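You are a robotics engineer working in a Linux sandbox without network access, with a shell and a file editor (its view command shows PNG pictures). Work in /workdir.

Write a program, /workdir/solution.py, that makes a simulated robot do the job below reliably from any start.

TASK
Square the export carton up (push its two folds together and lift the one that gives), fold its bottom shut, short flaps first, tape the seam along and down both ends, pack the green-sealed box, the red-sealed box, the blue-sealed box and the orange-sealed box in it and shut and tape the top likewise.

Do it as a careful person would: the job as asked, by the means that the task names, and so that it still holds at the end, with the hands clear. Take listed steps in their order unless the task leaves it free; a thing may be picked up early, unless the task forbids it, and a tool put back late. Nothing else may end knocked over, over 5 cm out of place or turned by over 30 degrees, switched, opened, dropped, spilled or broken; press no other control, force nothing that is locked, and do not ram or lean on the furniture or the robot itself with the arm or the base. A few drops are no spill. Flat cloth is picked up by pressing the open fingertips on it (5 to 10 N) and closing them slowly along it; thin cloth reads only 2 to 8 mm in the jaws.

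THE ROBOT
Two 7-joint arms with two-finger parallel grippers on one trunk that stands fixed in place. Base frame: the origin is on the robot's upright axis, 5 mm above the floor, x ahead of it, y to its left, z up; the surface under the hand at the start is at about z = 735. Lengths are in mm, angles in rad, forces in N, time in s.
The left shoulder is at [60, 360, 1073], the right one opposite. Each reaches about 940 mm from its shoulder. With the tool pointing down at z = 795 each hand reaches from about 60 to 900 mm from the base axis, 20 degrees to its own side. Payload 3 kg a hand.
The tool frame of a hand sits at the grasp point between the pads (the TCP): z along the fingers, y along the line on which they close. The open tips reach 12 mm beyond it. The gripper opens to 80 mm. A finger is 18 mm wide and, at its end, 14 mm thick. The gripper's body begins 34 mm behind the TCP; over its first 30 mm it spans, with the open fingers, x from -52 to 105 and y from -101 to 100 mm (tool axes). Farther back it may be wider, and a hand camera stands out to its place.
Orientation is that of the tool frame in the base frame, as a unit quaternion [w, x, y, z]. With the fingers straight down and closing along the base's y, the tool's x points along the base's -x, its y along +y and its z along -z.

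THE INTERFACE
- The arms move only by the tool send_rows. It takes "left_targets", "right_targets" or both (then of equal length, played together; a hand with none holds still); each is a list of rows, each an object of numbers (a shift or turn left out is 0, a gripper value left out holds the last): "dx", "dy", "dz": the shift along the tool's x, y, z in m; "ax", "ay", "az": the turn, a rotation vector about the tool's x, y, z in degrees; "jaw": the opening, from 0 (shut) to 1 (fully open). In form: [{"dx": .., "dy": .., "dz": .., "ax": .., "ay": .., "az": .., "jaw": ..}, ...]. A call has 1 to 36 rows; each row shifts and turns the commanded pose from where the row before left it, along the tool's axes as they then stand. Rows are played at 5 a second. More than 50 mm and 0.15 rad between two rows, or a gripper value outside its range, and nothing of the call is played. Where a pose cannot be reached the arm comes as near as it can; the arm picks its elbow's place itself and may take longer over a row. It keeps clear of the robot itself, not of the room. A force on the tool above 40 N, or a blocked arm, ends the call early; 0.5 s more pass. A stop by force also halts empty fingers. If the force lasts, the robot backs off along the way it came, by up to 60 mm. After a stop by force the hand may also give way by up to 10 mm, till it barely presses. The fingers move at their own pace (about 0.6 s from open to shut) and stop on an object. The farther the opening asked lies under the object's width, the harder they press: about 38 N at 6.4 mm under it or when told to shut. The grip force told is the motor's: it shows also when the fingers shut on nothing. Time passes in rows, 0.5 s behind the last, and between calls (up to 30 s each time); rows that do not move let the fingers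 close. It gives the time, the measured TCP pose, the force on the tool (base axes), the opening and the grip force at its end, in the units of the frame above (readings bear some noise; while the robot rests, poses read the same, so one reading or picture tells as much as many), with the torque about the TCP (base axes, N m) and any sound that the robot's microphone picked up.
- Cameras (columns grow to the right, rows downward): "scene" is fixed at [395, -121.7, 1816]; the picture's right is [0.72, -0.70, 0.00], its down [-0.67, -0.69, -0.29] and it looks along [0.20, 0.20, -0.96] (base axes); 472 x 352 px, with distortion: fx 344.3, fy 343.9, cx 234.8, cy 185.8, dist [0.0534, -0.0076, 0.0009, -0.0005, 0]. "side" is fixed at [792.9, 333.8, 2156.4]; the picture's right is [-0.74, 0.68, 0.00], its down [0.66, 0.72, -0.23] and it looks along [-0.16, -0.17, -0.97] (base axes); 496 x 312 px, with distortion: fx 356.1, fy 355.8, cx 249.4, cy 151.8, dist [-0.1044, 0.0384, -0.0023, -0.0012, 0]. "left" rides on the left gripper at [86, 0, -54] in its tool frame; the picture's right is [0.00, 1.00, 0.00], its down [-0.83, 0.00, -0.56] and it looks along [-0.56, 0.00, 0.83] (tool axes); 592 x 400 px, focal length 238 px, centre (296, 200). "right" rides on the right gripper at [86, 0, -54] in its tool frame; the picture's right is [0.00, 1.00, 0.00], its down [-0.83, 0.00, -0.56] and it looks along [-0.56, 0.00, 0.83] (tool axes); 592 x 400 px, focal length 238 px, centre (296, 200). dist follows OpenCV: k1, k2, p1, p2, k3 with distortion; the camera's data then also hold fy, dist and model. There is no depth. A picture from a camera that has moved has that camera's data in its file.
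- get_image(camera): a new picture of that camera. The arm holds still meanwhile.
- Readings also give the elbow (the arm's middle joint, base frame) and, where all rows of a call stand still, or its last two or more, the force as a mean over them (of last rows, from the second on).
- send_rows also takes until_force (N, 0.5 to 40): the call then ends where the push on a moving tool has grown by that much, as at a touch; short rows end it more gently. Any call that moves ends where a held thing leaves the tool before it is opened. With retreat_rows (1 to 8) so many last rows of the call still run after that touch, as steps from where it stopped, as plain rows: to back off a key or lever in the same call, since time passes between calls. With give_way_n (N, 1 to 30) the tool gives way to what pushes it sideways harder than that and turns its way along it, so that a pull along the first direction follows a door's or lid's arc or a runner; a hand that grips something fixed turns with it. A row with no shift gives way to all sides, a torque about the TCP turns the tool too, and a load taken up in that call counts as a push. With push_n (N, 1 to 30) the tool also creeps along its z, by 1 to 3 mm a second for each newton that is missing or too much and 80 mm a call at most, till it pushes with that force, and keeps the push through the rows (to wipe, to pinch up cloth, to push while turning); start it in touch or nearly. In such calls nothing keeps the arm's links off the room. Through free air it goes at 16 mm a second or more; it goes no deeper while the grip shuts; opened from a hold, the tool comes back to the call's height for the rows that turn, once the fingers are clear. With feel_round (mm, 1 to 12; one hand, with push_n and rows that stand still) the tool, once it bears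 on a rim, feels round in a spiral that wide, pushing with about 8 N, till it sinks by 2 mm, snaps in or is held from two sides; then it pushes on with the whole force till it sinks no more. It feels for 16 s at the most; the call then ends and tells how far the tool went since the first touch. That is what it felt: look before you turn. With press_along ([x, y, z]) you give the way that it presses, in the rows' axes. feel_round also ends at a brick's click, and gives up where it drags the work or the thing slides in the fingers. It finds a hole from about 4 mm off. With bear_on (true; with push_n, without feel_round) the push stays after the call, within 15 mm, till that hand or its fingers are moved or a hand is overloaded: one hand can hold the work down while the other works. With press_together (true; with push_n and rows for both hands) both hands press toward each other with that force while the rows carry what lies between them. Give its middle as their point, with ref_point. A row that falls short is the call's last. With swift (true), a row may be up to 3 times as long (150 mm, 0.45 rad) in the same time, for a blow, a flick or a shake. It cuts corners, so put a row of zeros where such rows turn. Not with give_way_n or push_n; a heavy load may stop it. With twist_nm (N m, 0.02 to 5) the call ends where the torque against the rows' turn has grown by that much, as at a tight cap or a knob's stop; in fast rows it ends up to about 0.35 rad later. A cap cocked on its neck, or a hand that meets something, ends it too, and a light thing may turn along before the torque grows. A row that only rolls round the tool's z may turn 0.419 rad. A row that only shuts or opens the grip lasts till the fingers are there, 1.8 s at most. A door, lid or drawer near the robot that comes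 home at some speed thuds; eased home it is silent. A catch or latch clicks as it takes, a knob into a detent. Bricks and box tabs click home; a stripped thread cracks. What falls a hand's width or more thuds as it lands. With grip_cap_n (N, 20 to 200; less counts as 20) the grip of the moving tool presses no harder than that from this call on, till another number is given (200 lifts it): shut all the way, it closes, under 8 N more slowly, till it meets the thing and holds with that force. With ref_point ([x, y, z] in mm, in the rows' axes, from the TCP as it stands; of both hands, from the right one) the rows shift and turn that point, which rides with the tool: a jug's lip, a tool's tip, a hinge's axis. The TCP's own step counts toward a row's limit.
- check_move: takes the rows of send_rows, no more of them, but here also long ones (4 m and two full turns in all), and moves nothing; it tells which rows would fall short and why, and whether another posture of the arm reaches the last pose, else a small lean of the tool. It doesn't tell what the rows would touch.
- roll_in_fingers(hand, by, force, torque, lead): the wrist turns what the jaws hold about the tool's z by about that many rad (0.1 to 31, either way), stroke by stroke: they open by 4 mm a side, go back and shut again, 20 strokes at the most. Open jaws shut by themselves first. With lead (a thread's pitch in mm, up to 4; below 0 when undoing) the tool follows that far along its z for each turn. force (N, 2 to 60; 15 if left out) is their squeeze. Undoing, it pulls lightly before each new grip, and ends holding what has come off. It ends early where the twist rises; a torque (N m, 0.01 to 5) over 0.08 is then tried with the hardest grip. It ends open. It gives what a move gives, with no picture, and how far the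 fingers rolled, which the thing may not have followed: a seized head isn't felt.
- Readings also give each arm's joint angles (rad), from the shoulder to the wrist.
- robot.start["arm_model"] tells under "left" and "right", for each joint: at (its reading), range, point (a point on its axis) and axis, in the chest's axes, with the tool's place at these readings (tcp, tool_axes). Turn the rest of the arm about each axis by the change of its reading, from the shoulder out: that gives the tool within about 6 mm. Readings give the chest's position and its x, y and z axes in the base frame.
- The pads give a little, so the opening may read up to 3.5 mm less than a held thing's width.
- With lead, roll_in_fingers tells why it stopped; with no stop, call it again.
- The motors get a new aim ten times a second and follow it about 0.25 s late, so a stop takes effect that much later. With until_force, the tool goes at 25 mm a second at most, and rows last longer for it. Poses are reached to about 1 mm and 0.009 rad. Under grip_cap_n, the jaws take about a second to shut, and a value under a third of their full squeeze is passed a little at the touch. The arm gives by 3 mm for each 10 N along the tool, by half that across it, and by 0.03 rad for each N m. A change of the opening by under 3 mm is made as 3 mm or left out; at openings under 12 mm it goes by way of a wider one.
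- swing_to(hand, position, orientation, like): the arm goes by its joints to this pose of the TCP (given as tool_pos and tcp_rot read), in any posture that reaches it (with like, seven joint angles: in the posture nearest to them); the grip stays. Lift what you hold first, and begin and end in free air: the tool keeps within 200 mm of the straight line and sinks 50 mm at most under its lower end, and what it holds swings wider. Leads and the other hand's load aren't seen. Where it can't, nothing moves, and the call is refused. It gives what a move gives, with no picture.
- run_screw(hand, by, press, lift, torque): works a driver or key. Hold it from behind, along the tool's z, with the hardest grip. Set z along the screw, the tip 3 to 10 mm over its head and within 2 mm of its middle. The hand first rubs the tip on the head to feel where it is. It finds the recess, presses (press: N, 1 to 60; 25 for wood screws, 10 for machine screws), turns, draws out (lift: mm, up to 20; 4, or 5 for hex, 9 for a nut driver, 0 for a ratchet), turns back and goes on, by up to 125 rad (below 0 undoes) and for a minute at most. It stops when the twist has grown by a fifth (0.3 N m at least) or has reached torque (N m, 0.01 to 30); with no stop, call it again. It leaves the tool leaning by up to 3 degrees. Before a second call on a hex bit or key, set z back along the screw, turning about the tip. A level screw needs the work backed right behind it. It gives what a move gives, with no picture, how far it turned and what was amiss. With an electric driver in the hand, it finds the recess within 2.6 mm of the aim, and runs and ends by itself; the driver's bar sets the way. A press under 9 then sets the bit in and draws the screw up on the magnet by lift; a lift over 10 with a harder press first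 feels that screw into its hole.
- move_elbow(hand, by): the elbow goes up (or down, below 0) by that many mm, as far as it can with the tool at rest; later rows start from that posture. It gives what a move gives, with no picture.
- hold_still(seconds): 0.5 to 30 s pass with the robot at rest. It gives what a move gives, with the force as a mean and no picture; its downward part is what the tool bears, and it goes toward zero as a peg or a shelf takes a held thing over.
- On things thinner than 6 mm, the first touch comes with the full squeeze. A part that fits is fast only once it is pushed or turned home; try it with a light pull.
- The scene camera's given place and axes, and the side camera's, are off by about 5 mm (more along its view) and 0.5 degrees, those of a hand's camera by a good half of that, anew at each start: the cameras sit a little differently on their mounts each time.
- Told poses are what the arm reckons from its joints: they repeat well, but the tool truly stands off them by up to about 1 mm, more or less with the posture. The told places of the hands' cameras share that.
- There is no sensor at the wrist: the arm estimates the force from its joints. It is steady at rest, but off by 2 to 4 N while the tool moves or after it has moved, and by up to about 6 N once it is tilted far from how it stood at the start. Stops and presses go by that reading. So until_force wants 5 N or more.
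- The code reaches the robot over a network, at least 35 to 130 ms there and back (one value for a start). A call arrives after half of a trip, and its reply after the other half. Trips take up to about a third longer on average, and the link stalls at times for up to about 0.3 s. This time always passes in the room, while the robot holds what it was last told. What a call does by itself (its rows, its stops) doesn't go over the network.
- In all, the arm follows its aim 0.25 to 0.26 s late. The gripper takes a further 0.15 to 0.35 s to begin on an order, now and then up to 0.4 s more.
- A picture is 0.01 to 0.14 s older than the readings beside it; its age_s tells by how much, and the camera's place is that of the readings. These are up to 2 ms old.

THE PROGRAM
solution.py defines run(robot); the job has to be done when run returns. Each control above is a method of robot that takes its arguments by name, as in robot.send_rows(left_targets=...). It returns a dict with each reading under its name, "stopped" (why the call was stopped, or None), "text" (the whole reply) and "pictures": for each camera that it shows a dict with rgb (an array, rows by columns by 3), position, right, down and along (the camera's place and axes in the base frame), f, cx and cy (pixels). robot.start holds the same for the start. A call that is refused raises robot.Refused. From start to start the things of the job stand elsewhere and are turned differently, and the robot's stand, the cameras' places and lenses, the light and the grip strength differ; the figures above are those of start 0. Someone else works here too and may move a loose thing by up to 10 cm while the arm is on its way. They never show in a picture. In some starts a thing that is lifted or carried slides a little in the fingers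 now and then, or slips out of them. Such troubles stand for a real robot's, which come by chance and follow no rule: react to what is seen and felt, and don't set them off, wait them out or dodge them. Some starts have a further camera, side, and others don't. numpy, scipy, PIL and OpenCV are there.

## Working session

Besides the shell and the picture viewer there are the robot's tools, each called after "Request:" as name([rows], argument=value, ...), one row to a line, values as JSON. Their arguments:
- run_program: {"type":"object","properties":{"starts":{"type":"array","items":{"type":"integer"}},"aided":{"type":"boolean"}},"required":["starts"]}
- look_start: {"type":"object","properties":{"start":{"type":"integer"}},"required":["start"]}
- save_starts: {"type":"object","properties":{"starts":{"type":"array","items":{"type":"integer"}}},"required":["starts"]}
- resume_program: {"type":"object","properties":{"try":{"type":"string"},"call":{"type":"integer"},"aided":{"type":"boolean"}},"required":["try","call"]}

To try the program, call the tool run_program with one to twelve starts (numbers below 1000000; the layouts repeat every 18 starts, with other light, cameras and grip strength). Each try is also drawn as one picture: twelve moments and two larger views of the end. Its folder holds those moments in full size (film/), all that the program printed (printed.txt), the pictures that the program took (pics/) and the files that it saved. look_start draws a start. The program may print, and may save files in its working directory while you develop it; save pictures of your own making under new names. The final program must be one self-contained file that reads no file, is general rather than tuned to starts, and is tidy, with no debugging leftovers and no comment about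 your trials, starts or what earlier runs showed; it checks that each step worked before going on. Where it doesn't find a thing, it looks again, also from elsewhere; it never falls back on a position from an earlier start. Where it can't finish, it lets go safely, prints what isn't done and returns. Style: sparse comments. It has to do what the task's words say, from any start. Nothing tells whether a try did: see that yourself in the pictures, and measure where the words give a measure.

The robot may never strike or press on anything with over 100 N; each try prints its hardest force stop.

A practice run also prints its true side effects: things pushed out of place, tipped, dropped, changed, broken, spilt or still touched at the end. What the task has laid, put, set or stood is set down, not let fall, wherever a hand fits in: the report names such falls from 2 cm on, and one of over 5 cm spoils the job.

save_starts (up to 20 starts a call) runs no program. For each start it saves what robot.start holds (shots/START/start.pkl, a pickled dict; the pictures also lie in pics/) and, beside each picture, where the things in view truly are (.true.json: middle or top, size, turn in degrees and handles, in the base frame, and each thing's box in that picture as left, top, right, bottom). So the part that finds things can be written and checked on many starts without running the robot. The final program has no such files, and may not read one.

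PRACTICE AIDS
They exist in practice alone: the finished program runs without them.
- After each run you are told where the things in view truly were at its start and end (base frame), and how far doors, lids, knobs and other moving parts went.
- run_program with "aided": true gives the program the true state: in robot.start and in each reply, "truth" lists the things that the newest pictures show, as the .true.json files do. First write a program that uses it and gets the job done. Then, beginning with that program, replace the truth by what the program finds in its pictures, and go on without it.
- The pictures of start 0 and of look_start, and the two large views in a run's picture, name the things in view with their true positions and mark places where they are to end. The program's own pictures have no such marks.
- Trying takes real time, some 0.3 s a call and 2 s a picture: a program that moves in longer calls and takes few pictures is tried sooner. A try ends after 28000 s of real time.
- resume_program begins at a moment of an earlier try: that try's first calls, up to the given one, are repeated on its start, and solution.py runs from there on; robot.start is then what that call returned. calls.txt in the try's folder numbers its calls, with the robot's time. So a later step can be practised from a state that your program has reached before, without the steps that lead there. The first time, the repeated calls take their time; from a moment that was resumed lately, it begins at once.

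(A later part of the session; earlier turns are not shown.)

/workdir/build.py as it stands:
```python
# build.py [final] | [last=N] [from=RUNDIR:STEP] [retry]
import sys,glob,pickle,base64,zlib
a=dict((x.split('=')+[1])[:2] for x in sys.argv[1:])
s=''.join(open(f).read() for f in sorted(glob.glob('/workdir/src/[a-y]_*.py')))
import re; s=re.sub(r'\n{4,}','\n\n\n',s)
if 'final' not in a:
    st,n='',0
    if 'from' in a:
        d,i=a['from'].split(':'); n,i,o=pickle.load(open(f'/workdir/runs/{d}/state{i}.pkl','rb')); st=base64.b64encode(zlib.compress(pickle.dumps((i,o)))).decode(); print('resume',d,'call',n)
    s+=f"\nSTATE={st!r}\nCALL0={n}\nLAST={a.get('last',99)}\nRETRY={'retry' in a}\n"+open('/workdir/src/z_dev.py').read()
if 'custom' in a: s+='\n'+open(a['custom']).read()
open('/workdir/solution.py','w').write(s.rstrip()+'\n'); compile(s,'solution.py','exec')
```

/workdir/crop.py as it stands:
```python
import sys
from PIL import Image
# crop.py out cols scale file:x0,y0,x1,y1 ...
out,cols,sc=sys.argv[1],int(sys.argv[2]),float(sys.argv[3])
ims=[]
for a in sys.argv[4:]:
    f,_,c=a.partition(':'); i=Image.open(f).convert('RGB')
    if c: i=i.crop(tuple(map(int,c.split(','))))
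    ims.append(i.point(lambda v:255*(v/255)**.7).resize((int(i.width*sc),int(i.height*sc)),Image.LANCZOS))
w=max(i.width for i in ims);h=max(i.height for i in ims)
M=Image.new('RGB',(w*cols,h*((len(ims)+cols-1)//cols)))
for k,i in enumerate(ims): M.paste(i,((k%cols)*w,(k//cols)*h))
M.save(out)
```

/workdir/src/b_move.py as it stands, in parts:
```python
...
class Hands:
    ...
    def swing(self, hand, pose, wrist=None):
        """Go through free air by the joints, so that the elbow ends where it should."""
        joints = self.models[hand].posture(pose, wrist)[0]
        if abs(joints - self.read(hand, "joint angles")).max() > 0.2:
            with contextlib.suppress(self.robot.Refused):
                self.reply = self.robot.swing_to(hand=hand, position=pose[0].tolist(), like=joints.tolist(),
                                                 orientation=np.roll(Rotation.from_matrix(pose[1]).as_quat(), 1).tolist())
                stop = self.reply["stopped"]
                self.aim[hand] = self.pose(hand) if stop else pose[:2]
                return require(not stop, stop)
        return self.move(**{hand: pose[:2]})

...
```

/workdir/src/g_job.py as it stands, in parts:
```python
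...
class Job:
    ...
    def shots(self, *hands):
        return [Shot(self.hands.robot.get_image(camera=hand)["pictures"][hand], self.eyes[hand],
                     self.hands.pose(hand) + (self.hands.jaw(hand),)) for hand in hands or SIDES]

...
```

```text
truly, at the end (base frame, mm): export carton middle [408.0, -40.0, 821.0], turned 151.0 degrees; green-sealed box middle [477.0, 77.0, 814.0], turned -29.0 degrees; export carton inside top [445.0, 27.0, 752.0], turned 151.0 degrees; red-sealed box middle [467.0, 54.0, 814.0], turned -29.0 degrees; blue-sealed box middle [453.0, 33.0, 814.0], turned -29.0 degrees; orange-sealed box middle [430.0, -9.0, 814.0], turned -29.0 degrees; export carton back top flap middle [462.0, 62.0, 897.0], turned to 90.2 degrees (shut 90.0, open 0.0); export carton front top flap middle [426.0, -7.0, 897.0], turned to 90.3 degrees (shut 90.0, open 0.0); export carton right top flap middle [384.0, 61.0, 893.0], turned to 90.0 degrees (shut 90.0, open 0.0); export carton left top flap middle [504.0, -6.0, 893.0], turned to 90.0 degrees (shut 90.0, open 0.0); export carton back wall middle [480.0, 95.0, 821.0], turned to 90.6 degrees (shut 90.0, open 0.0); export carton right wall middle [350.0, 79.0, 821.0], turned to 89.4 degrees (shut 90.0, open 0.0); export carton left wall middle [538.0, -23.0, 821.0], turned to 89.4 degrees (shut 90.0, open 0.0); export carton back bottom flap middle [462.0, 62.0, 746.0], turned to 90.0 degrees (shut 90.0, open 0.0); export carton front bottom flap middle [426.0, -7.0, 746.0], turned to 90.0 degrees (shut 90.0, open 0.0); export carton left bottom flap middle [504.0, -6.0, 749.0], turned to 89.7 degrees (shut 90.0, open 0.0)
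truly, parts that move: export carton left wall turns from 90 (shut) to 0 (open) degrees: 2 at the start, 2 to 135 on the way, 89.4 at the end; export carton left bottom flap turns from 90 (shut) to 0 (open) degrees: 0 at the start, 0 to 141.7 on the way, 89.7 at the end; export carton front bottom flap turns from 90 (shut) to 0 (open) degrees: 0 at the start, -91 to 90.3 on the way, 90 at the end; export carton back wall turns from 90 (shut) to 0 (open) degrees: 178 at the start, 45 to 178 on the way, 90.6 at the end; export carton right top flap turns from 90 (shut) to 0 (open) degrees: -0 at the start, -0 to 94.6 on the way, 90 at the end; export carton back top flap turns from 90 (shut) to 0 (open) degrees: 0 at the start, -91.7 to 90.3 on the way, 90.2 at the end; export carton left top flap turns from 90 (shut) to 0 (open) degrees: 0 at the start, 0 to 94.1 on the way, 90 at the end; export carton back bottom flap turns from 90 (shut) to 0 (open) degrees: 0 at the start, -91.7 to 90.3 on the way, 90 at the end
The carton is packed and taped.

start 213: the program ran to its end; ended at 1080 s after 521 calls; force stops 0; side effects: none; picture: runs/137_start213/film.png
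truly, at the start (base frame, mm): green-sealed box middle [566.0, -152.0, 799.0], turned 180.0 degrees; export carton inside top [643.0, 259.0, 811.0], turned -138.0 degrees; red-sealed box middle [563.0, -210.0, 799.0], turned 180.0 degrees; blue-sealed box middle [565.0, -268.0, 799.0], turned 180.0 degrees; orange-sealed box middle [562.0, -326.0, 799.0], turned 180.0 degrees; export carton back bottom flap middle [502.0, 192.0, 743.0], turned to 0.0 degrees (shut 90.0, open 0.0); export carton back wall middle [579.0, 107.0, 743.0], turned to 178.0 degrees (shut 90.0, open 0.0); export carton right bottom flap middle [483.0, 169.0, 737.0], turned to -0.0 degrees (shut 90.0, open 0.0); export carton right wall middle [556.0, 87.0, 737.0], turned to 2.0 degrees (shut 90.0, open 0.0); ribbed foam stand middle [565.0, -239.0, 749.0], turned 180.0 degrees; export carton front bottom flap middle [614.0, 292.0, 734.0], turned to 0.0 degrees (shut 90.0, open 0.0); export carton back top flap middle [655.0, 23.0, 743.0], turned to 0.0 degrees (shut 90.0, open 0.0); export carton right top flap middle [630.0, 6.0, 737.0], turned to -0.0 degrees (shut 90.0, open 0.0); export carton left bottom flap middle [639.0, 310.0, 740.0], turned to 0.0 degrees (shut 90.0, open 0.0); export carton left wall middle [712.0, 228.0, 740.0], turned to 2.0 degrees (shut 90.0, open 0.0); export carton front top flap middle [766.0, 123.0, 734.0], turned to 0.0 degrees (shut 90.0, open 0.0)
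truly, at the end (base frame, mm): export carton middle [491.0, 62.0, 810.0], turned 166.0 degrees; green-sealed box middle [528.0, 191.0, 803.0], turned -14.0 degrees; export carton inside top [510.0, 136.0, 740.0], turned 166.0 degrees; red-sealed box middle [522.0, 167.0, 803.0], turned -14.0 degrees; blue-sealed box middle [516.0, 143.0, 803.0], turned -14.0 degrees; orange-sealed box middle [503.0, 100.0, 803.0], turned -14.0 degrees; export carton back top flap middle [518.0, 174.0, 885.0], turned to 90.1 degrees (shut 90.0, open 0.0); export carton front top flap middle [500.0, 99.0, 885.0], turned to 90.3 degrees (shut 90.0, open 0.0); export carton left top flap middle [576.0, 119.0, 881.0], turned to 89.9 degrees (shut 90.0, open 0.0); export carton right top flap middle [443.0, 153.0, 881.0], turned to 89.9 degrees (shut 90.0, open 0.0); export carton back wall middle [527.0, 211.0, 810.0], turned to 90.5 degrees (shut 90.0, open 0.0); export carton left wall middle [613.0, 110.0, 810.0], turned to 89.5 degrees (shut 90.0, open 0.0); export carton right wall middle [406.0, 162.0, 810.0], turned to 89.5 degrees (shut 90.0, open 0.0); export carton back bottom flap middle [518.0, 174.0, 734.0], turned to 90.0 degrees (shut 90.0, open 0.0); export carton front bottom flap middle [500.0, 99.0, 734.0], turned to 90.0 degrees (shut 90.0, open 0.0); export carton left bottom flap middle [576.0, 119.0, 738.0], turned to 89.7 degrees (shut 90.0, open 0.0)
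truly, parts that move: export carton back bottom flap turns from 90 (shut) to 0 (open) degrees: 0 at the start, -91.7 to 90.3 on the way, 90 at the end; export carton back wall turns from 90 (shut) to 0 (open) degrees: 178 at the start, 45 to 178 on the way, 90.5 at the end; export carton right bottom flap turns from 90 (shut) to 0 (open) degrees: -0 at the start, -0 to 142.4 on the way, 89.8 at the end; export carton right wall turns from 90 (shut) to 0 (open) degrees: 2 at the start, 2 to 89.7 on the way, 89.5 at the end; export carton front bottom flap turns from 90 (shut) to 0 (open) degrees: 0 at the start, -92 to 90.3 on the way, 90 at the end; export carton back top flap turns from 90 (shut) to 0 (open) degrees: 0 at the start, -91.9 to 90.3 on the way, 90.1 at the end; export carton right top flap turns from 90 (shut) to 0 (open) degrees: -0 at the start, -0.1 to 95.2 on the way, 89.9 at the end; export carton left bottom flap turns from 90 (shut) to 0 (open) degrees: 0 at the start, 0 to 139.3 on the way, 89.7 at the end
The carton is packed and taped.

start 214: the program ran to its end; ended at 1149 s after 548 calls; force stops 0; side effects: none; picture: runs/137_start214/film.png
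truly, at the start (base frame, mm): green-sealed box middle [571.0, -214.0, 810.0], turned -71.0 degrees; export carton inside top [631.0, 267.0, 821.0], turned -118.0 degrees; red-sealed box middle [627.0, -197.0, 810.0], turned -71.0 degrees; blue-sealed box middle [681.0, -176.0, 810.0], turned -71.0 degrees; orange-sealed box middle [736.0, -159.0, 810.0], turned -71.0 degrees; export carton left wall middle [706.0, 260.0, 751.0], turned to 2.0 degrees (shut 90.0, open 0.0); export carton left bottom flap middle [610.0, 312.0, 751.0], turned to 0.0 degrees (shut 90.0, open 0.0); export carton front bottom flap middle [592.0, 288.0, 744.0], turned to 0.0 degrees (shut 90.0, open 0.0); export carton back wall middle [621.0, 102.0, 753.0], turned to 178.0 degrees (shut 90.0, open 0.0); export carton back bottom flap middle [521.0, 156.0, 753.0], turned to 0.0 degrees (shut 90.0, open 0.0); export carton left top flap middle [803.0, 208.0, 751.0], turned to 0.0 degrees (shut 90.0, open 0.0); ribbed foam stand middle [653.0, -186.0, 759.0], turned -71.0 degrees; red tape gun middle [637.0, 465.0, 771.0], turned -7.0 degrees; export carton front top flap middle [792.0, 180.0, 744.0], turned to 0.0 degrees (shut 90.0, open 0.0); export carton right wall middle [607.0, 75.0, 747.0], turned to 2.0 degrees (shut 90.0, open 0.0); export carton right bottom flap middle [510.0, 127.0, 747.0], turned to -0.0 degrees (shut 90.0, open 0.0)
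truly, at the end (base frame, mm): export carton middle [413.0, -44.0, 820.0], turned 154.0 degrees; green-sealed box middle [477.0, 77.0, 813.0], turned -26.0 degrees; red-sealed box middle [465.0, 55.0, 813.0], turned -26.0 degrees; blue-sealed box middle [454.0, 33.0, 813.0], turned -26.0 degrees; orange-sealed box middle [433.0, -9.0, 813.0], turned -27.0 degrees; export carton front top flap middle [430.0, -9.0, 895.0], turned to 90.3 degrees (shut 90.0, open 0.0); export carton back top flap middle [462.0, 61.0, 895.0], turned to 90.2 degrees (shut 90.0, open 0.0); export carton left top flap middle [507.0, -5.0, 892.0], turned to 90.0 degrees (shut 90.0, open 0.0); export carton right top flap middle [385.0, 57.0, 892.0], turned to 90.0 degrees (shut 90.0, open 0.0); export carton back wall middle [479.0, 95.0, 820.0], turned to 90.9 degrees (shut 90.0, open 0.0); export carton left wall middle [542.0, -22.0, 820.0], turned to 89.1 degrees (shut 90.0, open 0.0); export carton right wall middle [350.0, 73.0, 820.0], turned to 89.1 degrees (shut 90.0, open 0.0); export carton back bottom flap middle [462.0, 61.0, 744.0], turned to 90.0 degrees (shut 90.0, open 0.0); export carton left bottom flap middle [507.0, -5.0, 748.0], turned to 89.7 degrees (shut 90.0, open 0.0); ribbed foam stand middle [653.0, -186.0, 759.0], turned -71.0 degrees; red tape gun middle [637.0, 464.0, 771.0], turned -7.0 degrees
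truly, parts that move: export carton left wall turns from 90 (shut) to 0 (open) degrees: 2 at the start, 2 to 135 on the way, 89.1 at the end; export carton left bottom flap turns from 90 (shut) to 0 (open) degrees: 0 at the start, 0 to 141.9 on the way, 89.7 at the end; export carton front bottom flap turns from 90 (shut) to 0 (open) degrees: 0 at the start, -91.2 to 90.3 on the way, 90 at the end; export carton back wall turns from 90 (shut) to 0 (open) degrees: 178 at the start, 45 to 178 on the way, 90.9 at the end; export carton back bottom flap turns from 90 (shut) to 0 (open) degrees: 0 at the start, -92 to 90.3 on the way, 90 at the end; export carton left top flap turns from 90 (shut) to 0 (open) degrees: 0 at the start, 0 to 94.4 on the way, 90 at the end; export carton front top flap turns from 90 (shut) to 0 (open) degrees: 0 at the start, -91.9 to 90.3 on the way, 90.3 at the end; export carton right wall turns from 90 (shut) to 0 (open) degrees: 2 at the start, 2 to 89.3 on the way, 89.1 at the end
Trying to tape the top: stopped in row 7 (left hand): the held thing left the tool; the commanded pose is now the measured one
The carton is packed and taped.

start 215: the program ran to its end; ended at 1438 s after 718 calls; force stops 0; side effects: none; picture: runs/137_start215/film.png
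truly, at the start (base frame, mm): green-sealed box middle [570.0, -189.0, 811.0], turned -175.0 degrees; export carton inside top [580.0, 155.0, 822.0], turned -153.0 degrees; red-sealed box middle [573.0, -247.0, 811.0], turned -175.0 degrees; blue-sealed box middle [580.0, -305.0, 811.0], turned -175.0 degrees; orange-sealed box middle [583.0, -363.0, 811.0], turned -175.0 degrees; ribbed foam stand middle [577.0, -276.0, 761.0], turned -175.0 degrees; export carton left bottom flap middle [588.0, 205.0, 752.0], turned to 0.0 degrees (shut 90.0, open 0.0); export carton front bottom flap middle [560.0, 195.0, 746.0], turned to 0.0 degrees (shut 90.0, open 0.0); export carton left wall middle [639.0, 107.0, 752.0], turned to 2.0 degrees (shut 90.0, open 0.0); export carton back bottom flap middle [426.0, 126.0, 755.0], turned to 0.0 degrees (shut 90.0, open 0.0); export carton back wall middle [478.0, 25.0, 755.0], turned to 178.0 degrees (shut 90.0, open 0.0); export carton right wall middle [451.0, 11.0, 748.0], turned to 2.0 degrees (shut 90.0, open 0.0); export carton left top flap middle [689.0, 9.0, 752.0], turned to 0.0 degrees (shut 90.0, open 0.0); export carton right top flap middle [502.0, -87.0, 748.0], turned to -0.0 degrees (shut 90.0, open 0.0); export carton front top flap middle [664.0, -8.0, 746.0], turned to 0.0 degrees (shut 90.0, open 0.0); export carton back top flap middle [530.0, -76.0, 755.0], turned to 0.0 degrees (shut 90.0, open 0.0)
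truly, at the end (base frame, mm): export carton middle [343.0, 43.0, 895.0], turned 21.0 degrees; green-sealed box middle [570.0, -189.0, 811.0], turned -175.0 degrees; export carton inside top [316.0, 115.0, 965.0], turned 21.0 degrees; red-sealed box middle [573.0, -247.0, 811.0], turned -175.0 degrees; blue-sealed box middle [580.0, -305.0, 811.0], turned -175.0 degrees; orange-sealed box middle [583.0, -363.0, 811.0], turned -175.0 degrees; export carton back bottom flap middle [303.0, 152.0, 971.0], turned to 90.1 degrees (shut 90.0, open 0.0); export carton left bottom flap middle [252.0, 91.0, 967.0], turned to 90.0 degrees (shut 90.0, open 0.0); export carton back wall middle [290.0, 187.0, 895.0], turned to 90.6 degrees (shut 90.0, open 0.0); export carton right bottom flap middle [380.0, 140.0, 967.0], turned to 90.0 degrees (shut 90.0, open 0.0); export carton front bottom flap middle [330.0, 79.0, 971.0], turned to 90.3 degrees (shut 90.0, open 0.0); export carton left wall middle [217.0, 77.0, 895.0], turned to 89.4 degrees (shut 90.0, open 0.0); export carton right wall middle [416.0, 153.0, 895.0], turned to 89.4 degrees (shut 90.0, open 0.0); export carton back top flap middle [290.0, 187.0, 782.0], turned to 0.3 degrees (shut 90.0, open 0.0); ribbed foam stand middle [577.0, -276.0, 761.0], turned -175.0 degrees; export carton left top flap middle [217.0, 78.0, 786.0], turned to 1.3 degrees (shut 90.0, open 0.0)
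truly, parts that move: export carton left bottom flap turns from 90 (shut) to 0 (open) degrees: 0 at the start, 0 to 141.1 on the way, 90 at the end; export carton front bottom flap turns from 90 (shut) to 0 (open) degrees: 0 at the start, -91.6 to 90.3 on the way, 90.3 at the end; export carton left wall turns from 90 (shut) to 0 (open) degrees: 2 at the start, 2 to 135 on the way, 89.4 at the end; export carton back bottom flap turns from 90 (shut) to 0 (open) degrees: 0 at the start, -91 to 90.3 on the way, 90.1 at the end; export carton back wall turns from 90 (shut) to 0 (open) degrees: 178 at the start, 45 to 178 on the way, 90.6 at the end; export carton right wall turns from 90 (shut) to 0 (open) degrees: 2 at the start, 2 to 89.5 on the way, 89.4 at the end; export carton left top flap turns from 90 (shut) to 0 (open) degrees: 0 at the start, 0 to 1.4 on the way, 1.3 at the end; export carton right top flap turns from 90 (shut) to 0 (open) degrees: -0 at the start, -0 to 1.5 on the way, 1.4 at the end
Trying to tape the bottom: the tape tore
Trying to tape the bottom: the tape tore
Trying to tape the bottom: the tape tore
Trying to tape the bottom: stopped (left hand): the arm was blocked; the commanded pose is now the measured one
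Trying to tape the bottom: stopped in row 19 (left hand): the arm was blocked; the commanded pose is now the measured one
Trying to tape the bottom: stopped (left hand): the arm was blocked (forearm on something outside); the commanded pose is now the measured one
Not done: tape the bottom; turn the carton over; spread the long top flaps; pack the green-sealed box; pack the red-sealed box; pack the blue-sealed box; pack the orange-sealed box; fold the short top flaps; fold the long top flaps; tape the top

start 216: the program ran to its end; ended at 1907 s after 964 calls; force stops 1, the hardest at 40 N; side effects: none; picture: runs/137_start216/film.png
truly, at the start (base frame, mm): green-sealed box middle [736.0, -183.0, 801.0], turned 87.0 degrees; export carton inside top [621.0, 240.0, 812.0], turned -119.0 degrees; red-sealed box middle [678.0, -178.0, 801.0], turned 87.0 degrees; blue-sealed box middle [620.0, -177.0, 801.0], turned 87.0 degrees; orange-sealed box middle [562.0, -172.0, 801.0], turned 87.0 degrees; export carton back bottom flap middle [510.0, 131.0, 744.0], turned to 0.0 degrees (shut 90.0, open 0.0); ribbed foam stand middle [649.0, -178.0, 751.0], turned 87.0 degrees; export carton back wall middle [609.0, 76.0, 744.0], turned to 178.0 degrees (shut 90.0, open 0.0); export carton front bottom flap middle [582.0, 262.0, 735.0], turned to 0.0 degrees (shut 90.0, open 0.0); export carton left bottom flap middle [600.0, 286.0, 742.0], turned to 0.0 degrees (shut 90.0, open 0.0); export carton right wall middle [595.0, 49.0, 738.0], turned to 2.0 degrees (shut 90.0, open 0.0); export carton left wall middle [696.0, 233.0, 742.0], turned to 2.0 degrees (shut 90.0, open 0.0); export carton back top flap middle [709.0, 21.0, 744.0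], turned to 0.0 degrees (shut 90.0, open 0.0)
truly, at the end (base frame, mm): export carton middle [389.0, 55.0, 885.0], turned 12.0 degrees; green-sealed box middle [736.0, -183.0, 801.0], turned 87.0 degrees; export carton inside top [373.0, 130.0, 955.0], turned 12.0 degrees; red-sealed box middle [678.0, -178.0, 801.0], turned 87.0 degrees; blue-sealed box middle [620.0, -177.0, 801.0], turned 87.0 degrees; orange-sealed box middle [562.0, -172.0, 801.0], turned 87.0 degrees; export carton right bottom flap middle [440.0, 146.0, 957.0], turned to 90.0 degrees (shut 90.0, open 0.0); export carton right wall middle [478.0, 153.0, 885.0], turned to 89.4 degrees (shut 90.0, open 0.0); export carton back bottom flap middle [366.0, 169.0, 961.0], turned to 90.1 degrees (shut 90.0, open 0.0); red tape gun middle [642.0, 288.0, 761.0], turned -18.0 degrees; export carton back wall middle [358.0, 206.0, 885.0], turned to 90.6 degrees (shut 90.0, open 0.0); export carton front bottom flap middle [381.0, 93.0, 961.0], turned to 90.3 degrees (shut 90.0, open 0.0); export carton right top flap middle [477.0, 153.0, 775.0], turned to 1.2 degrees (shut 90.0, open 0.0); export carton left bottom flap middle [306.0, 116.0, 957.0], turned to 90.0 degrees (shut 90.0, open 0.0); export carton back top flap middle [358.0, 206.0, 771.0], turned to -0.2 degrees (shut 90.0, open 0.0); ribbed foam stand middle [649.0, -178.0, 751.0], turned 87.0 degrees
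truly, parts that move: export carton back bottom flap turns from 90 (shut) to 0 (open) degrees: 0 at the start, -91.9 to 90.3 on the way, 90.1 at the end; export carton back wall turns from 90 (shut) to 0 (open) degrees: 178 at the start, 45 to 178 on the way, 90.6 at the end; export carton front bottom flap turns from 90 (shut) to 0 (open) degrees: 0 at the start, -91.3 to 90.3 on the way, 90.3 at the end; export carton left bottom flap turns from 90 (shut) to 0 (open) degrees: 0 at the start, 0 to 139.9 on the way, 90 at the end; export carton right wall turns from 90 (shut) to 0 (open) degrees: 2 at the start, 2 to 89.6 on the way, 89.4 at the end; export carton left wall turns from 90 (shut) to 0 (open) degrees: 2 at the start, 2 to 135 on the way, 89.4 at the end; export carton back top flap turns from 90 (shut) to 0 (open) degrees: 0 at the start, -0.3 to 2.1 on the way, -0.2 at the end; export carton left top flap turns from 90 (shut) to 0 (open) degrees: 0 at the start, 0 to 1.4 on the way, 1.2 at the end
Trying to find the boxes: the orange-sealed box is not in view
Trying to tape the bottom: the tape tore
Trying to tape the bottom: stopped in row 5 (left hand): the held thing left the tool; the commanded pose is now the measured one
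Trying to tape the bottom: the tape tore
Trying to tape the bottom: the tape tore
Trying to tape the bottom: the tape tore
Trying to tape the bottom: stopped in row 13 (left hand): the arm was blocked (forearm on something outside); the commanded pose is now the measured one
Not done: tape the bottom; turn the carton over; spread the long top flaps; pack the green-sealed box; pack the red-sealed box; pack the blue-sealed box; pack the orange-sealed box; fold the short top flaps; fold the long top flaps; tape the top

start 217: the program ran to its end; ended at 1141 s after 568 calls; force stops 0; side effects: none; picture: runs/137_start217/film.png
truly, at the start (base frame, mm): green-sealed box middle [706.0, 67.0, 813.0], turned -170.0 degrees; export carton inside top [574.0, 449.0, 824.0], turned -114.0 degrees; red-sealed box middle [715.0, 9.0, 813.0], turned -170.0 degrees; blue-sealed box middle [727.0, -47.0, 813.0], turned -170.0 degrees; orange-sealed box middle [735.0, -105.0, 813.0], turned -170.0 degrees; export carton back bottom flap middle [472.0, 330.0, 756.0], turned to 0.0 degrees (shut 90.0, open 0.0); export carton front bottom flap middle [533.0, 467.0, 747.0], turned to 0.0 degrees (shut 90.0, open 0.0); export carton left bottom flap middle [549.0, 493.0, 754.0], turned to 0.0 degrees (shut 90.0, open 0.0); export carton back wall middle [576.0, 283.0, 756.0], turned to 178.0 degrees (shut 90.0, open 0.0); export carton left wall middle [649.0, 448.0, 754.0], turned to 2.0 degrees (shut 90.0, open 0.0)
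truly, at the end (base frame, mm): export carton middle [412.0, -36.0, 823.0], turned 152.0 degrees; green-sealed box middle [477.0, 82.0, 816.0], turned -28.0 degrees; export carton inside top [448.0, 32.0, 753.0], turned 152.0 degrees; red-sealed box middle [468.0, 59.0, 816.0], turned -28.0 degrees; blue-sealed box middle [457.0, 37.0, 816.0], turned -28.0 degrees; orange-sealed box middle [433.0, -2.0, 816.0], turned -28.0 degrees; export carton back top flap middle [465.0, 67.0, 899.0], turned to 90.2 degrees (shut 90.0, open 0.0); export carton front top flap middle [430.0, -2.0, 898.0], turned to 90.3 degrees (shut 90.0, open 0.0); export carton right top flap middle [387.0, 65.0, 895.0], turned to 89.9 degrees (shut 90.0, open 0.0); export carton left top flap middle [508.0, 0.0, 895.0], turned to 89.9 degrees (shut 90.0, open 0.0); export carton back wall middle [483.0, 101.0, 823.0], turned to 90.5 degrees (shut 90.0, open 0.0); export carton right wall middle [353.0, 82.0, 823.0], turned to 89.5 degrees (shut 90.0, open 0.0); export carton left wall middle [542.0, -17.0, 823.0], turned to 89.5 degrees (shut 90.0, open 0.0); export carton back bottom flap middle [465.0, 67.0, 747.0], turned to 90.0 degrees (shut 90.0, open 0.0); export carton front bottom flap middle [430.0, -2.0, 747.0], turned to 90.0 degrees (shut 90.0, open 0.0); export carton left bottom flap middle [508.0, 0.0, 751.0], turned to 89.7 degrees (shut 90.0, open 0.0)
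truly, parts that move: export carton back bottom flap turns from 90 (shut) to 0 (open) degrees: 0 at the start, -92 to 90.3 on the way, 90 at the end; export carton front bottom flap turns from 90 (shut) to 0 (open) degrees: 0 at the start, -91 to 90.3 on the way, 90 at the end; export carton left bottom flap turns from 90 (shut) to 0 (open) degrees: 0 at the start, 0 to 139.5 on the way, 89.7 at the end; export carton back wall turns from 90 (shut) to 0 (open) degrees: 178 at the start, 45 to 178 on the way, 90.5 at the end; export carton left wall turns from 90 (shut) to 0 (open) degrees: 2 at the start, 2 to 135 on the way, 89.5 at the end; export carton back top flap turns from 90 (shut) to 0 (open) degrees: 0 at the start, -91.6 to 90.3 on the way, 90.2 at the end; export carton right bottom flap turns from 90 (shut) to 0 (open) degrees: -0 at the start, -0 to 141.6 on the way, 89.8 at the end; export carton right wall turns from 90 (shut) to 0 (open) degrees: 2 at the start, 2 to 89.7 on the way, 89.5 at the end
Trying to tape the bottom: stopped in row 6 (left hand): the held thing left the tool; the commanded pose is now the measured one
The carton is packed and taped.

start 218: the program ran to its end; ended at 1086 s after 516 calls; force stops 0; side effects: none; picture: runs/137_start218/film.png
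truly, at the start (base frame, mm): green-sealed box middle [384.0, -212.0, 806.0], turned -74.0 degrees; export carton inside top [536.0, 274.0, 817.0], turned -86.0 degrees; red-sealed box middle [440.0, -198.0, 806.0], turned -74.0 degrees; blue-sealed box middle [495.0, -180.0, 806.0], turned -74.0 degrees; orange-sealed box middle [552.0, -166.0, 806.0], turned -74.0 degrees; export carton left wall middle [603.0, 308.0, 747.0], turned to 2.0 degrees (shut 90.0, open 0.0); ribbed foam stand middle [468.0, -188.0, 756.0], turned -74.0 degrees; export carton left top flap middle [713.0, 315.0, 747.0], turned to 0.0 degrees (shut 90.0, open 0.0); export carton front top flap middle [719.0, 285.0, 741.0], turned to 0.0 degrees (shut 90.0, open 0.0); export carton left bottom flap middle [494.0, 301.0, 747.0], turned to 0.0 degrees (shut 90.0, open 0.0); export carton front bottom flap middle [491.0, 271.0, 741.0], turned to 0.0 degrees (shut 90.0, open 0.0); export carton back wall middle [614.0, 129.0, 750.0], turned to 178.0 degrees (shut 90.0, open 0.0); export carton back top flap middle [728.0, 136.0, 750.0], turned to 0.0 degrees (shut 90.0, open 0.0); export carton right wall middle [616.0, 98.0, 743.0], turned to 2.0 degrees (shut 90.0, open 0.0); red tape gun middle [575.0, 516.0, 768.0], turned -12.0 degrees; export carton back bottom flap middle [501.0, 122.0, 750.0], turned to 0.0 degrees (shut 90.0, open 0.0)
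truly, at the end (base frame, mm): export carton middle [433.0, 36.0, 816.0], turned 159.0 degrees; green-sealed box middle [482.0, 164.0, 809.0], turned 159.0 degrees; red-sealed box middle [477.0, 140.0, 809.0], turned -21.0 degrees; blue-sealed box middle [470.0, 116.0, 809.0], turned -21.0 degrees; orange-sealed box middle [451.0, 74.0, 809.0], turned -21.0 degrees; export carton front top flap middle [447.0, 72.0, 892.0], turned to 90.3 degrees (shut 90.0, open 0.0); export carton back top flap middle [473.0, 145.0, 892.0], turned to 90.2 degrees (shut 90.0, open 0.0); export carton left top flap middle [524.0, 83.0, 888.0], turned to 90.0 degrees (shut 90.0, open 0.0); export carton right top flap middle [396.0, 134.0, 888.0], turned to 90.0 degrees (shut 90.0, open 0.0); export carton back wall middle [487.0, 180.0, 816.0], turned to 90.8 degrees (shut 90.0, open 0.0); export carton right wall middle [360.0, 147.0, 816.0], turned to 89.2 degrees (shut 90.0, open 0.0); export carton left wall middle [559.0, 69.0, 816.0], turned to 89.2 degrees (shut 90.0, open 0.0); export carton back bottom flap middle [473.0, 145.0, 741.0], turned to 90.0 degrees (shut 90.0, open 0.0); ribbed foam stand middle [468.0, -188.0, 756.0], turned -74.0 degrees; export carton left bottom flap middle [524.0, 83.0, 744.0], turned to 89.7 degrees (shut 90.0, open 0.0); red tape gun middle [578.0, 515.0, 768.0], turned -12.0 degrees
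truly, parts that move: export carton left wall turns from 90 (shut) to 0 (open) degrees: 2 at the start, 2 to 135 on the way, 89.2 at the end; export carton left top flap turns from 90 (shut) to 0 (open) degrees: 0 at the start, 0 to 94.7 on the way, 90 at the end; export carton front top flap turns from 90 (shut) to 0 (open) degrees: 0 at the start, -91 to 90.3 on the way, 90.3 at the end; export carton left bottom flap turns from 90 (shut) to 0 (open) degrees: 0 at the start, 0 to 141.7 on the way, 89.7 at the end; export carton front bottom flap turns from 90 (shut) to 0 (open) degrees: 0 at the start, -91.2 to 90.3 on the way, 90 at the end; export carton back wall turns from 90 (shut) to 0 (open) degrees: 178 at the start, 45 to 178 on the way, 90.8 at the end; export carton back top flap turns from 90 (shut) to 0 (open) degrees: 0 at the start, -90.8 to 90.3 on the way, 90.2 at the end; export carton right wall turns from 90 (shut) to 0 (open) degrees: 2 at the start, 2 to 89.3 on the way, 89.2 at the end
The carton is packed and taped.
```

```bash
cd /workdir && python3 build.py last=9 && for s in 215 216; do echo $s; awk '$1>150 && $1<480' runs/137_start$s/calls.txt | awk '{if($4!=p){printf "%s:%s ",$1,$4;p=$4}}' | sed 's/send_rows/r/g;s/get_image/I/g;s/swing_to/S/g'; echo; done; python3 crop.py v/a.png 3 1 runs/137_start215/film/1[01]_*.png runs/137_start215/film/09_*.png runs/137_start216/film/1[01]_*.png runs/137_start216/film/09_*.png
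```

```text
215
151:r 153:hold_still 154:r 157:S 158:r 159:I 161:r 164:I 166:S 167:r 168:I 169:S 170:r 171:I 172:r 175:I 176:r 179:I 180:r 181:I 182:S 184:I 185:r 254:S 256:r 257:I 259:S 261:r 262:I 264:S 265:r 266:S 267:r 268:I 269:S 270:r 271:I 272:S 273:r 278:S 279:r 280:I 281:r 283:I 284:S 285:r 290:S 291:r 292:I 293:r 295:I 296:S 297:r 298:I 299:S 300:r 301:I 302:S 303:r 308:S 309:r 310:I 311:r 313:I 314:S 315:r 318:I 319:r 321:S 322:r 327:S 328:r 329:I 330:r 332:I 333:S 334:r 339:S 340:r 341:I 342:S 343:r 344:I 345:S 346:r 349:I 350:r 352:S 353:I 354:S 355:r 358:I 359:S 360:r 361:S 362:r 363:I 364:S 365:r 366:I 367:S 369:r 370:I 372:r 377:S 379:r 380:I 382:S 383:r 384:I 385:S 386:r 387:I 388:r 391:I 392:r 395:I 396:r 397:I 398:S 400:I 401:r 477:S 479:r 
216
151:I 152:r 155:I 157:r 161:hold_still 162:r 165:S 166:r 167:I 169:r 172:I 174:S 175:r 176:I 177:S 178:r 179:I 180:r 183:I 184:r 187:I 188:r 189:I 190:S 192:I 193:r 261:S 263:r 264:I 266:S 268:r 269:I 271:S 272:r 273:S 274:r 275:I 276:S 277:r 278:I 279:S 280:r 285:S 286:r 287:I 288:r 290:I 291:r 293:I 294:S 295:r 296:I 297:S 298:r 303:S 304:r 305:I 306:r 308:I 309:S 310:r 313:I 314:r 319:S 321:r 322:I 324:S 325:r 326:S 327:r 328:I 329:S 330:r 331:I 332:S 333:r 338:S 339:r 340:I 341:r 343:I 344:S 345:r 348:I 349:r 351:S 352:r 357:S 358:r 359:I 360:r 362:I 363:S 364:r 369:S 370:r 371:I 372:S 373:r 374:I 375:S 376:r 381:S 382:r 383:I 384:S 385:r 386:I 387:S 388:r 393:S 394:r 395:I 396:S 397:r 398:I 399:S 400:r 405:S 406:r 407:I 408:S 409:r 410:I 411:S 412:r 415:I 416:r 418:S 419:I 420:S 421:r 424:I 425:S 426:r 427:S 428:r 429:I 430:r 432:I 433:S 435:r 436:I 438:r 443:S 445:r 446:I 448:S 449:r 450:I 451:S 452:r 453:I 454:r 457:I 458:r 461:I 462:r 463:I 464:S 466:I 467:r 
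```

View /workdir/v/a.png

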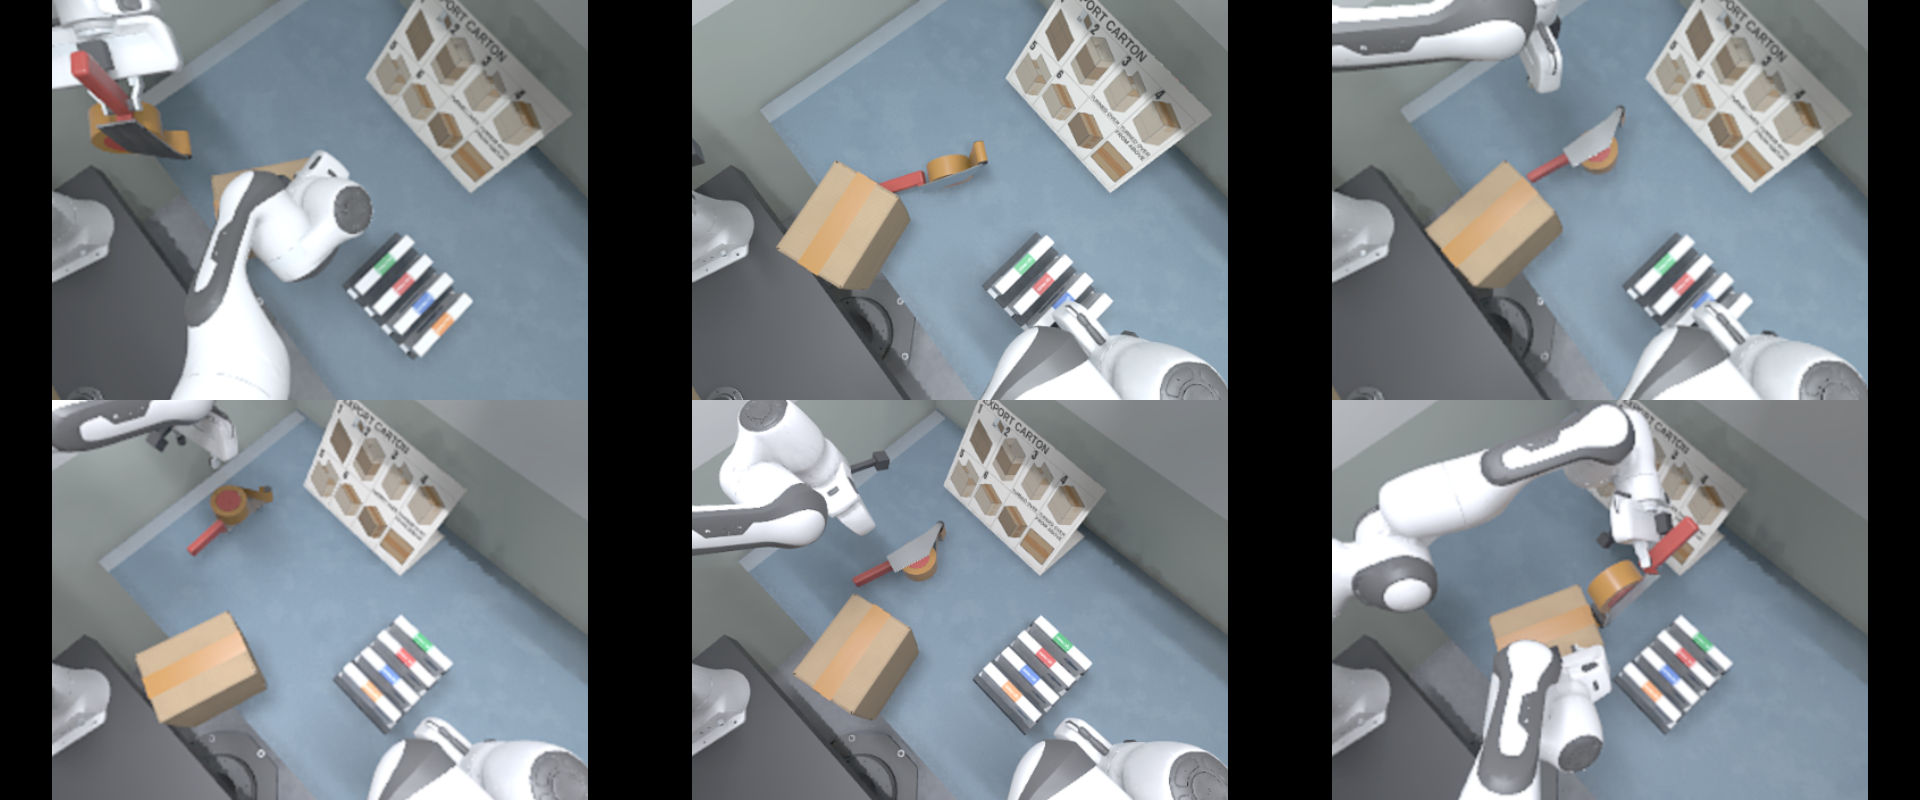

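Request:
run_program(starts=[215,216], aided=true)

```text
start 215: the program ran to its end; ended at 498 s after 240 calls; force stops 0; side effects: ship front bottom is still touched; ship gun is still touched; picture: runs/138_start215/film.png
truly, at the start (base frame, mm): green-sealed box middle [570.0, -189.0, 811.0], turned -175.0 degrees; export carton inside top [580.0, 155.0, 822.0], turned -153.0 degrees; red-sealed box middle [573.0, -247.0, 811.0], turned -175.0 degrees; blue-sealed box middle [580.0, -305.0, 811.0], turned -175.0 degrees; orange-sealed box middle [583.0, -363.0, 811.0], turned -175.0 degrees; ribbed foam stand middle [577.0, -276.0, 761.0], turned -175.0 degrees; export carton left bottom flap middle [588.0, 205.0, 752.0], turned to 0.0 degrees (shut 90.0, open 0.0); export carton front bottom flap middle [560.0, 195.0, 746.0], turned to 0.0 degrees (shut 90.0, open 0.0); export carton left wall middle [639.0, 107.0, 752.0], turned to 2.0 degrees (shut 90.0, open 0.0); export carton back bottom flap middle [426.0, 126.0, 755.0], turned to 0.0 degrees (shut 90.0, open 0.0); export carton back wall middle [478.0, 25.0, 755.0], turned to 178.0 degrees (shut 90.0, open 0.0); export carton right wall middle [451.0, 11.0, 748.0], turned to 2.0 degrees (shut 90.0, open 0.0); export carton left top flap middle [689.0, 9.0, 752.0], turned to 0.0 degrees (shut 90.0, open 0.0); export carton right top flap middle [502.0, -87.0, 748.0], turned to -0.0 degrees (shut 90.0, open 0.0); export carton front top flap middle [664.0, -8.0, 746.0], turned to 0.0 degrees (shut 90.0, open 0.0); export carton back top flap middle [530.0, -76.0, 755.0], turned to 0.0 degrees (shut 90.0, open 0.0)
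truly, at the end (base frame, mm): export carton middle [417.0, -20.0, 895.0], turned -23.0 degrees; green-sealed box middle [570.0, -189.0, 811.0], turned -175.0 degrees; export carton inside top [447.0, 50.0, 965.0], turned -23.0 degrees; red-sealed box middle [573.0, -247.0, 811.0], turned -175.0 degrees; blue-sealed box middle [580.0, -305.0, 811.0], turned -175.0 degrees; orange-sealed box middle [583.0, -363.0, 811.0], turned -175.0 degrees; export carton front bottom flap middle [432.0, 15.0, 971.0], turned to 90.3 degrees (shut 90.0, open 0.0); red tape gun middle [641.0, -12.0, 1050.0], turned 168.0 degrees; export carton left bottom flap middle [385.0, 77.0, 967.0], turned to 90.0 degrees (shut 90.0, open 0.0); export carton right bottom flap middle [511.0, 23.0, 967.0], turned to 90.0 degrees (shut 90.0, open 0.0); export carton back bottom flap middle [463.0, 86.0, 971.0], turned to 90.2 degrees (shut 90.0, open 0.0); export carton left wall middle [350.0, 92.0, 895.0], turned to 89.6 degrees (shut 90.0, open 0.0); export carton right wall middle [546.0, 8.0, 895.0], turned to 89.6 degrees (shut 90.0, open 0.0); export carton back wall middle [478.0, 121.0, 895.0], turned to 90.4 degrees (shut 90.0, open 0.0); export carton front top flap middle [419.0, -18.0, 782.0], turned to 4.5 degrees (shut 90.0, open 0.0); export carton left top flap middle [350.0, 92.0, 785.0], turned to 1.3 degrees (shut 90.0, open 0.0)
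truly, parts that move: export carton left bottom flap turns from 90 (shut) to 0 (open) degrees: 0 at the start, 0 to 139.6 on the way, 90 at the end; export carton front bottom flap turns from 90 (shut) to 0 (open) degrees: 0 at the start, -91 to 90.3 on the way, 90.3 at the end; export carton left wall turns from 90 (shut) to 0 (open) degrees: 2 at the start, 2 to 135 on the way, 89.6 at the end; export carton back bottom flap turns from 90 (shut) to 0 (open) degrees: 0 at the start, -92.1 to 90.3 on the way, 90.2 at the end; export carton back wall turns from 90 (shut) to 0 (open) degrees: 178 at the start, 45 to 178 on the way, 90.4 at the end; export carton right wall turns from 90 (shut) to 0 (open) degrees: 2 at the start, 2 to 89.7 on the way, 89.6 at the end; export carton left top flap turns from 90 (shut) to 0 (open) degrees: 0 at the start, 0 to 1.4 on the way, 1.3 at the end; export carton right top flap turns from 90 (shut) to 0 (open) degrees: -0 at the start, -0 to -0 on the way, -0 at the end

start 216: the program ran to its end; ended at 54 s after 41 calls; force stops 0; side effects: none; picture: runs/138_start216/film.png
truly, at the start (base frame, mm): green-sealed box middle [736.0, -183.0, 801.0], turned 87.0 degrees; export carton inside top [621.0, 240.0, 812.0], turned -119.0 degrees; red-sealed box middle [678.0, -178.0, 801.0], turned 87.0 degrees; blue-sealed box middle [620.0, -177.0, 801.0], turned 87.0 degrees; orange-sealed box middle [562.0, -172.0, 801.0], turned 87.0 degrees; export carton back bottom flap middle [510.0, 131.0, 744.0], turned to 0.0 degrees (shut 90.0, open 0.0); ribbed foam stand middle [649.0, -178.0, 751.0], turned 87.0 degrees; export carton back wall middle [609.0, 76.0, 744.0], turned to 178.0 degrees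 (shut 90.0, open 0.0); export carton front bottom flap middle [582.0, 262.0, 735.0], turned to 0.0 degrees (shut 90.0, open 0.0); export carton left bottom flap middle [600.0, 286.0, 742.0], turned to 0.0 degrees (shut 90.0, open 0.0); export carton right wall middle [595.0, 49.0, 738.0], turned to 2.0 degrees (shut 90.0, open 0.0); export carton left wall middle [696.0, 233.0, 742.0], turned to 2.0 degrees (shut 90.0, open 0.0); export carton back top flap middle [709.0, 21.0, 744.0], turned to 0.0 degrees (shut 90.0, open 0.0)
truly, at the end (base frame, mm): green-sealed box middle [736.0, -183.0, 801.0], turned 87.0 degrees; export carton inside top [621.0, 240.0, 812.0], turned -119.0 degrees; red-sealed box middle [678.0, -178.0, 801.0], turned 87.0 degrees; blue-sealed box middle [620.0, -177.0, 801.0], turned 87.0 degrees; orange-sealed box middle [562.0, -172.0, 801.0], turned 87.0 degrees; ribbed foam stand middle [649.0, -178.0, 751.0], turned 87.0 degrees; export carton back top flap middle [709.0, 21.0, 744.0], turned to 0.0 degrees (shut 90.0, open 0.0); export carton right wall middle [595.0, 49.0, 738.0], turned to 2.0 degrees (shut 90.0, open 0.0); export carton left bottom flap middle [600.0, 286.0, 742.0], turned to 0.0 degrees (shut 90.0, open 0.0); export carton front bottom flap middle [582.0, 262.0, 735.0], turned to 0.0 degrees (shut 90.0, open 0.0); export carton back wall middle [609.0, 76.0, 744.0], turned to 178.0 degrees (shut 90.0, open 0.0); export carton back bottom flap middle [510.0, 131.0, 744.0], turned to 0.0 degrees (shut 90.0, open 0.0); export carton left wall middle [696.0, 233.0, 742.0], turned to 2.0 degrees (shut 90.0, open 0.0); export carton right bottom flap middle [499.0, 102.0, 738.0], turned to -0.0 degrees (shut 90.0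, open 0.0)
truly, parts that move: export carton back bottom flap turns from 90 (shut) to 0 (open) degrees: 0 at the start, 0 to 0 on the way, 0 at the end; export carton back wall turns from 90 (shut) to 0 (open) degrees: 178 at the start, 178 to 178 on the way, 178 at the end; export carton front bottom flap turns from 90 (shut) to 0 (open) degrees: 0 at the start, 0 to 0 on the way, 0 at the end; export carton left bottom flap turns from 90 (shut) to 0 (open) degrees: 0 at the start, 0 to 0 on the way, 0 at the end; export carton right wall turns from 90 (shut) to 0 (open) degrees: 2 at the start, 2 to 2 on the way, 2 at the end; export carton left wall turns from 90 (shut) to 0 (open) degrees: 2 at the start, 2 to 2 on the way, 2 at the end; export carton back top flap turns from 90 (shut) to 0 (open) degrees: 0 at the start, 0 to 0 on the way, 0 at the end; export carton left top flap turns from 90 (shut) to 0 (open) degrees: 0 at the start, 0 to 0 on the way, 0 at the end
```

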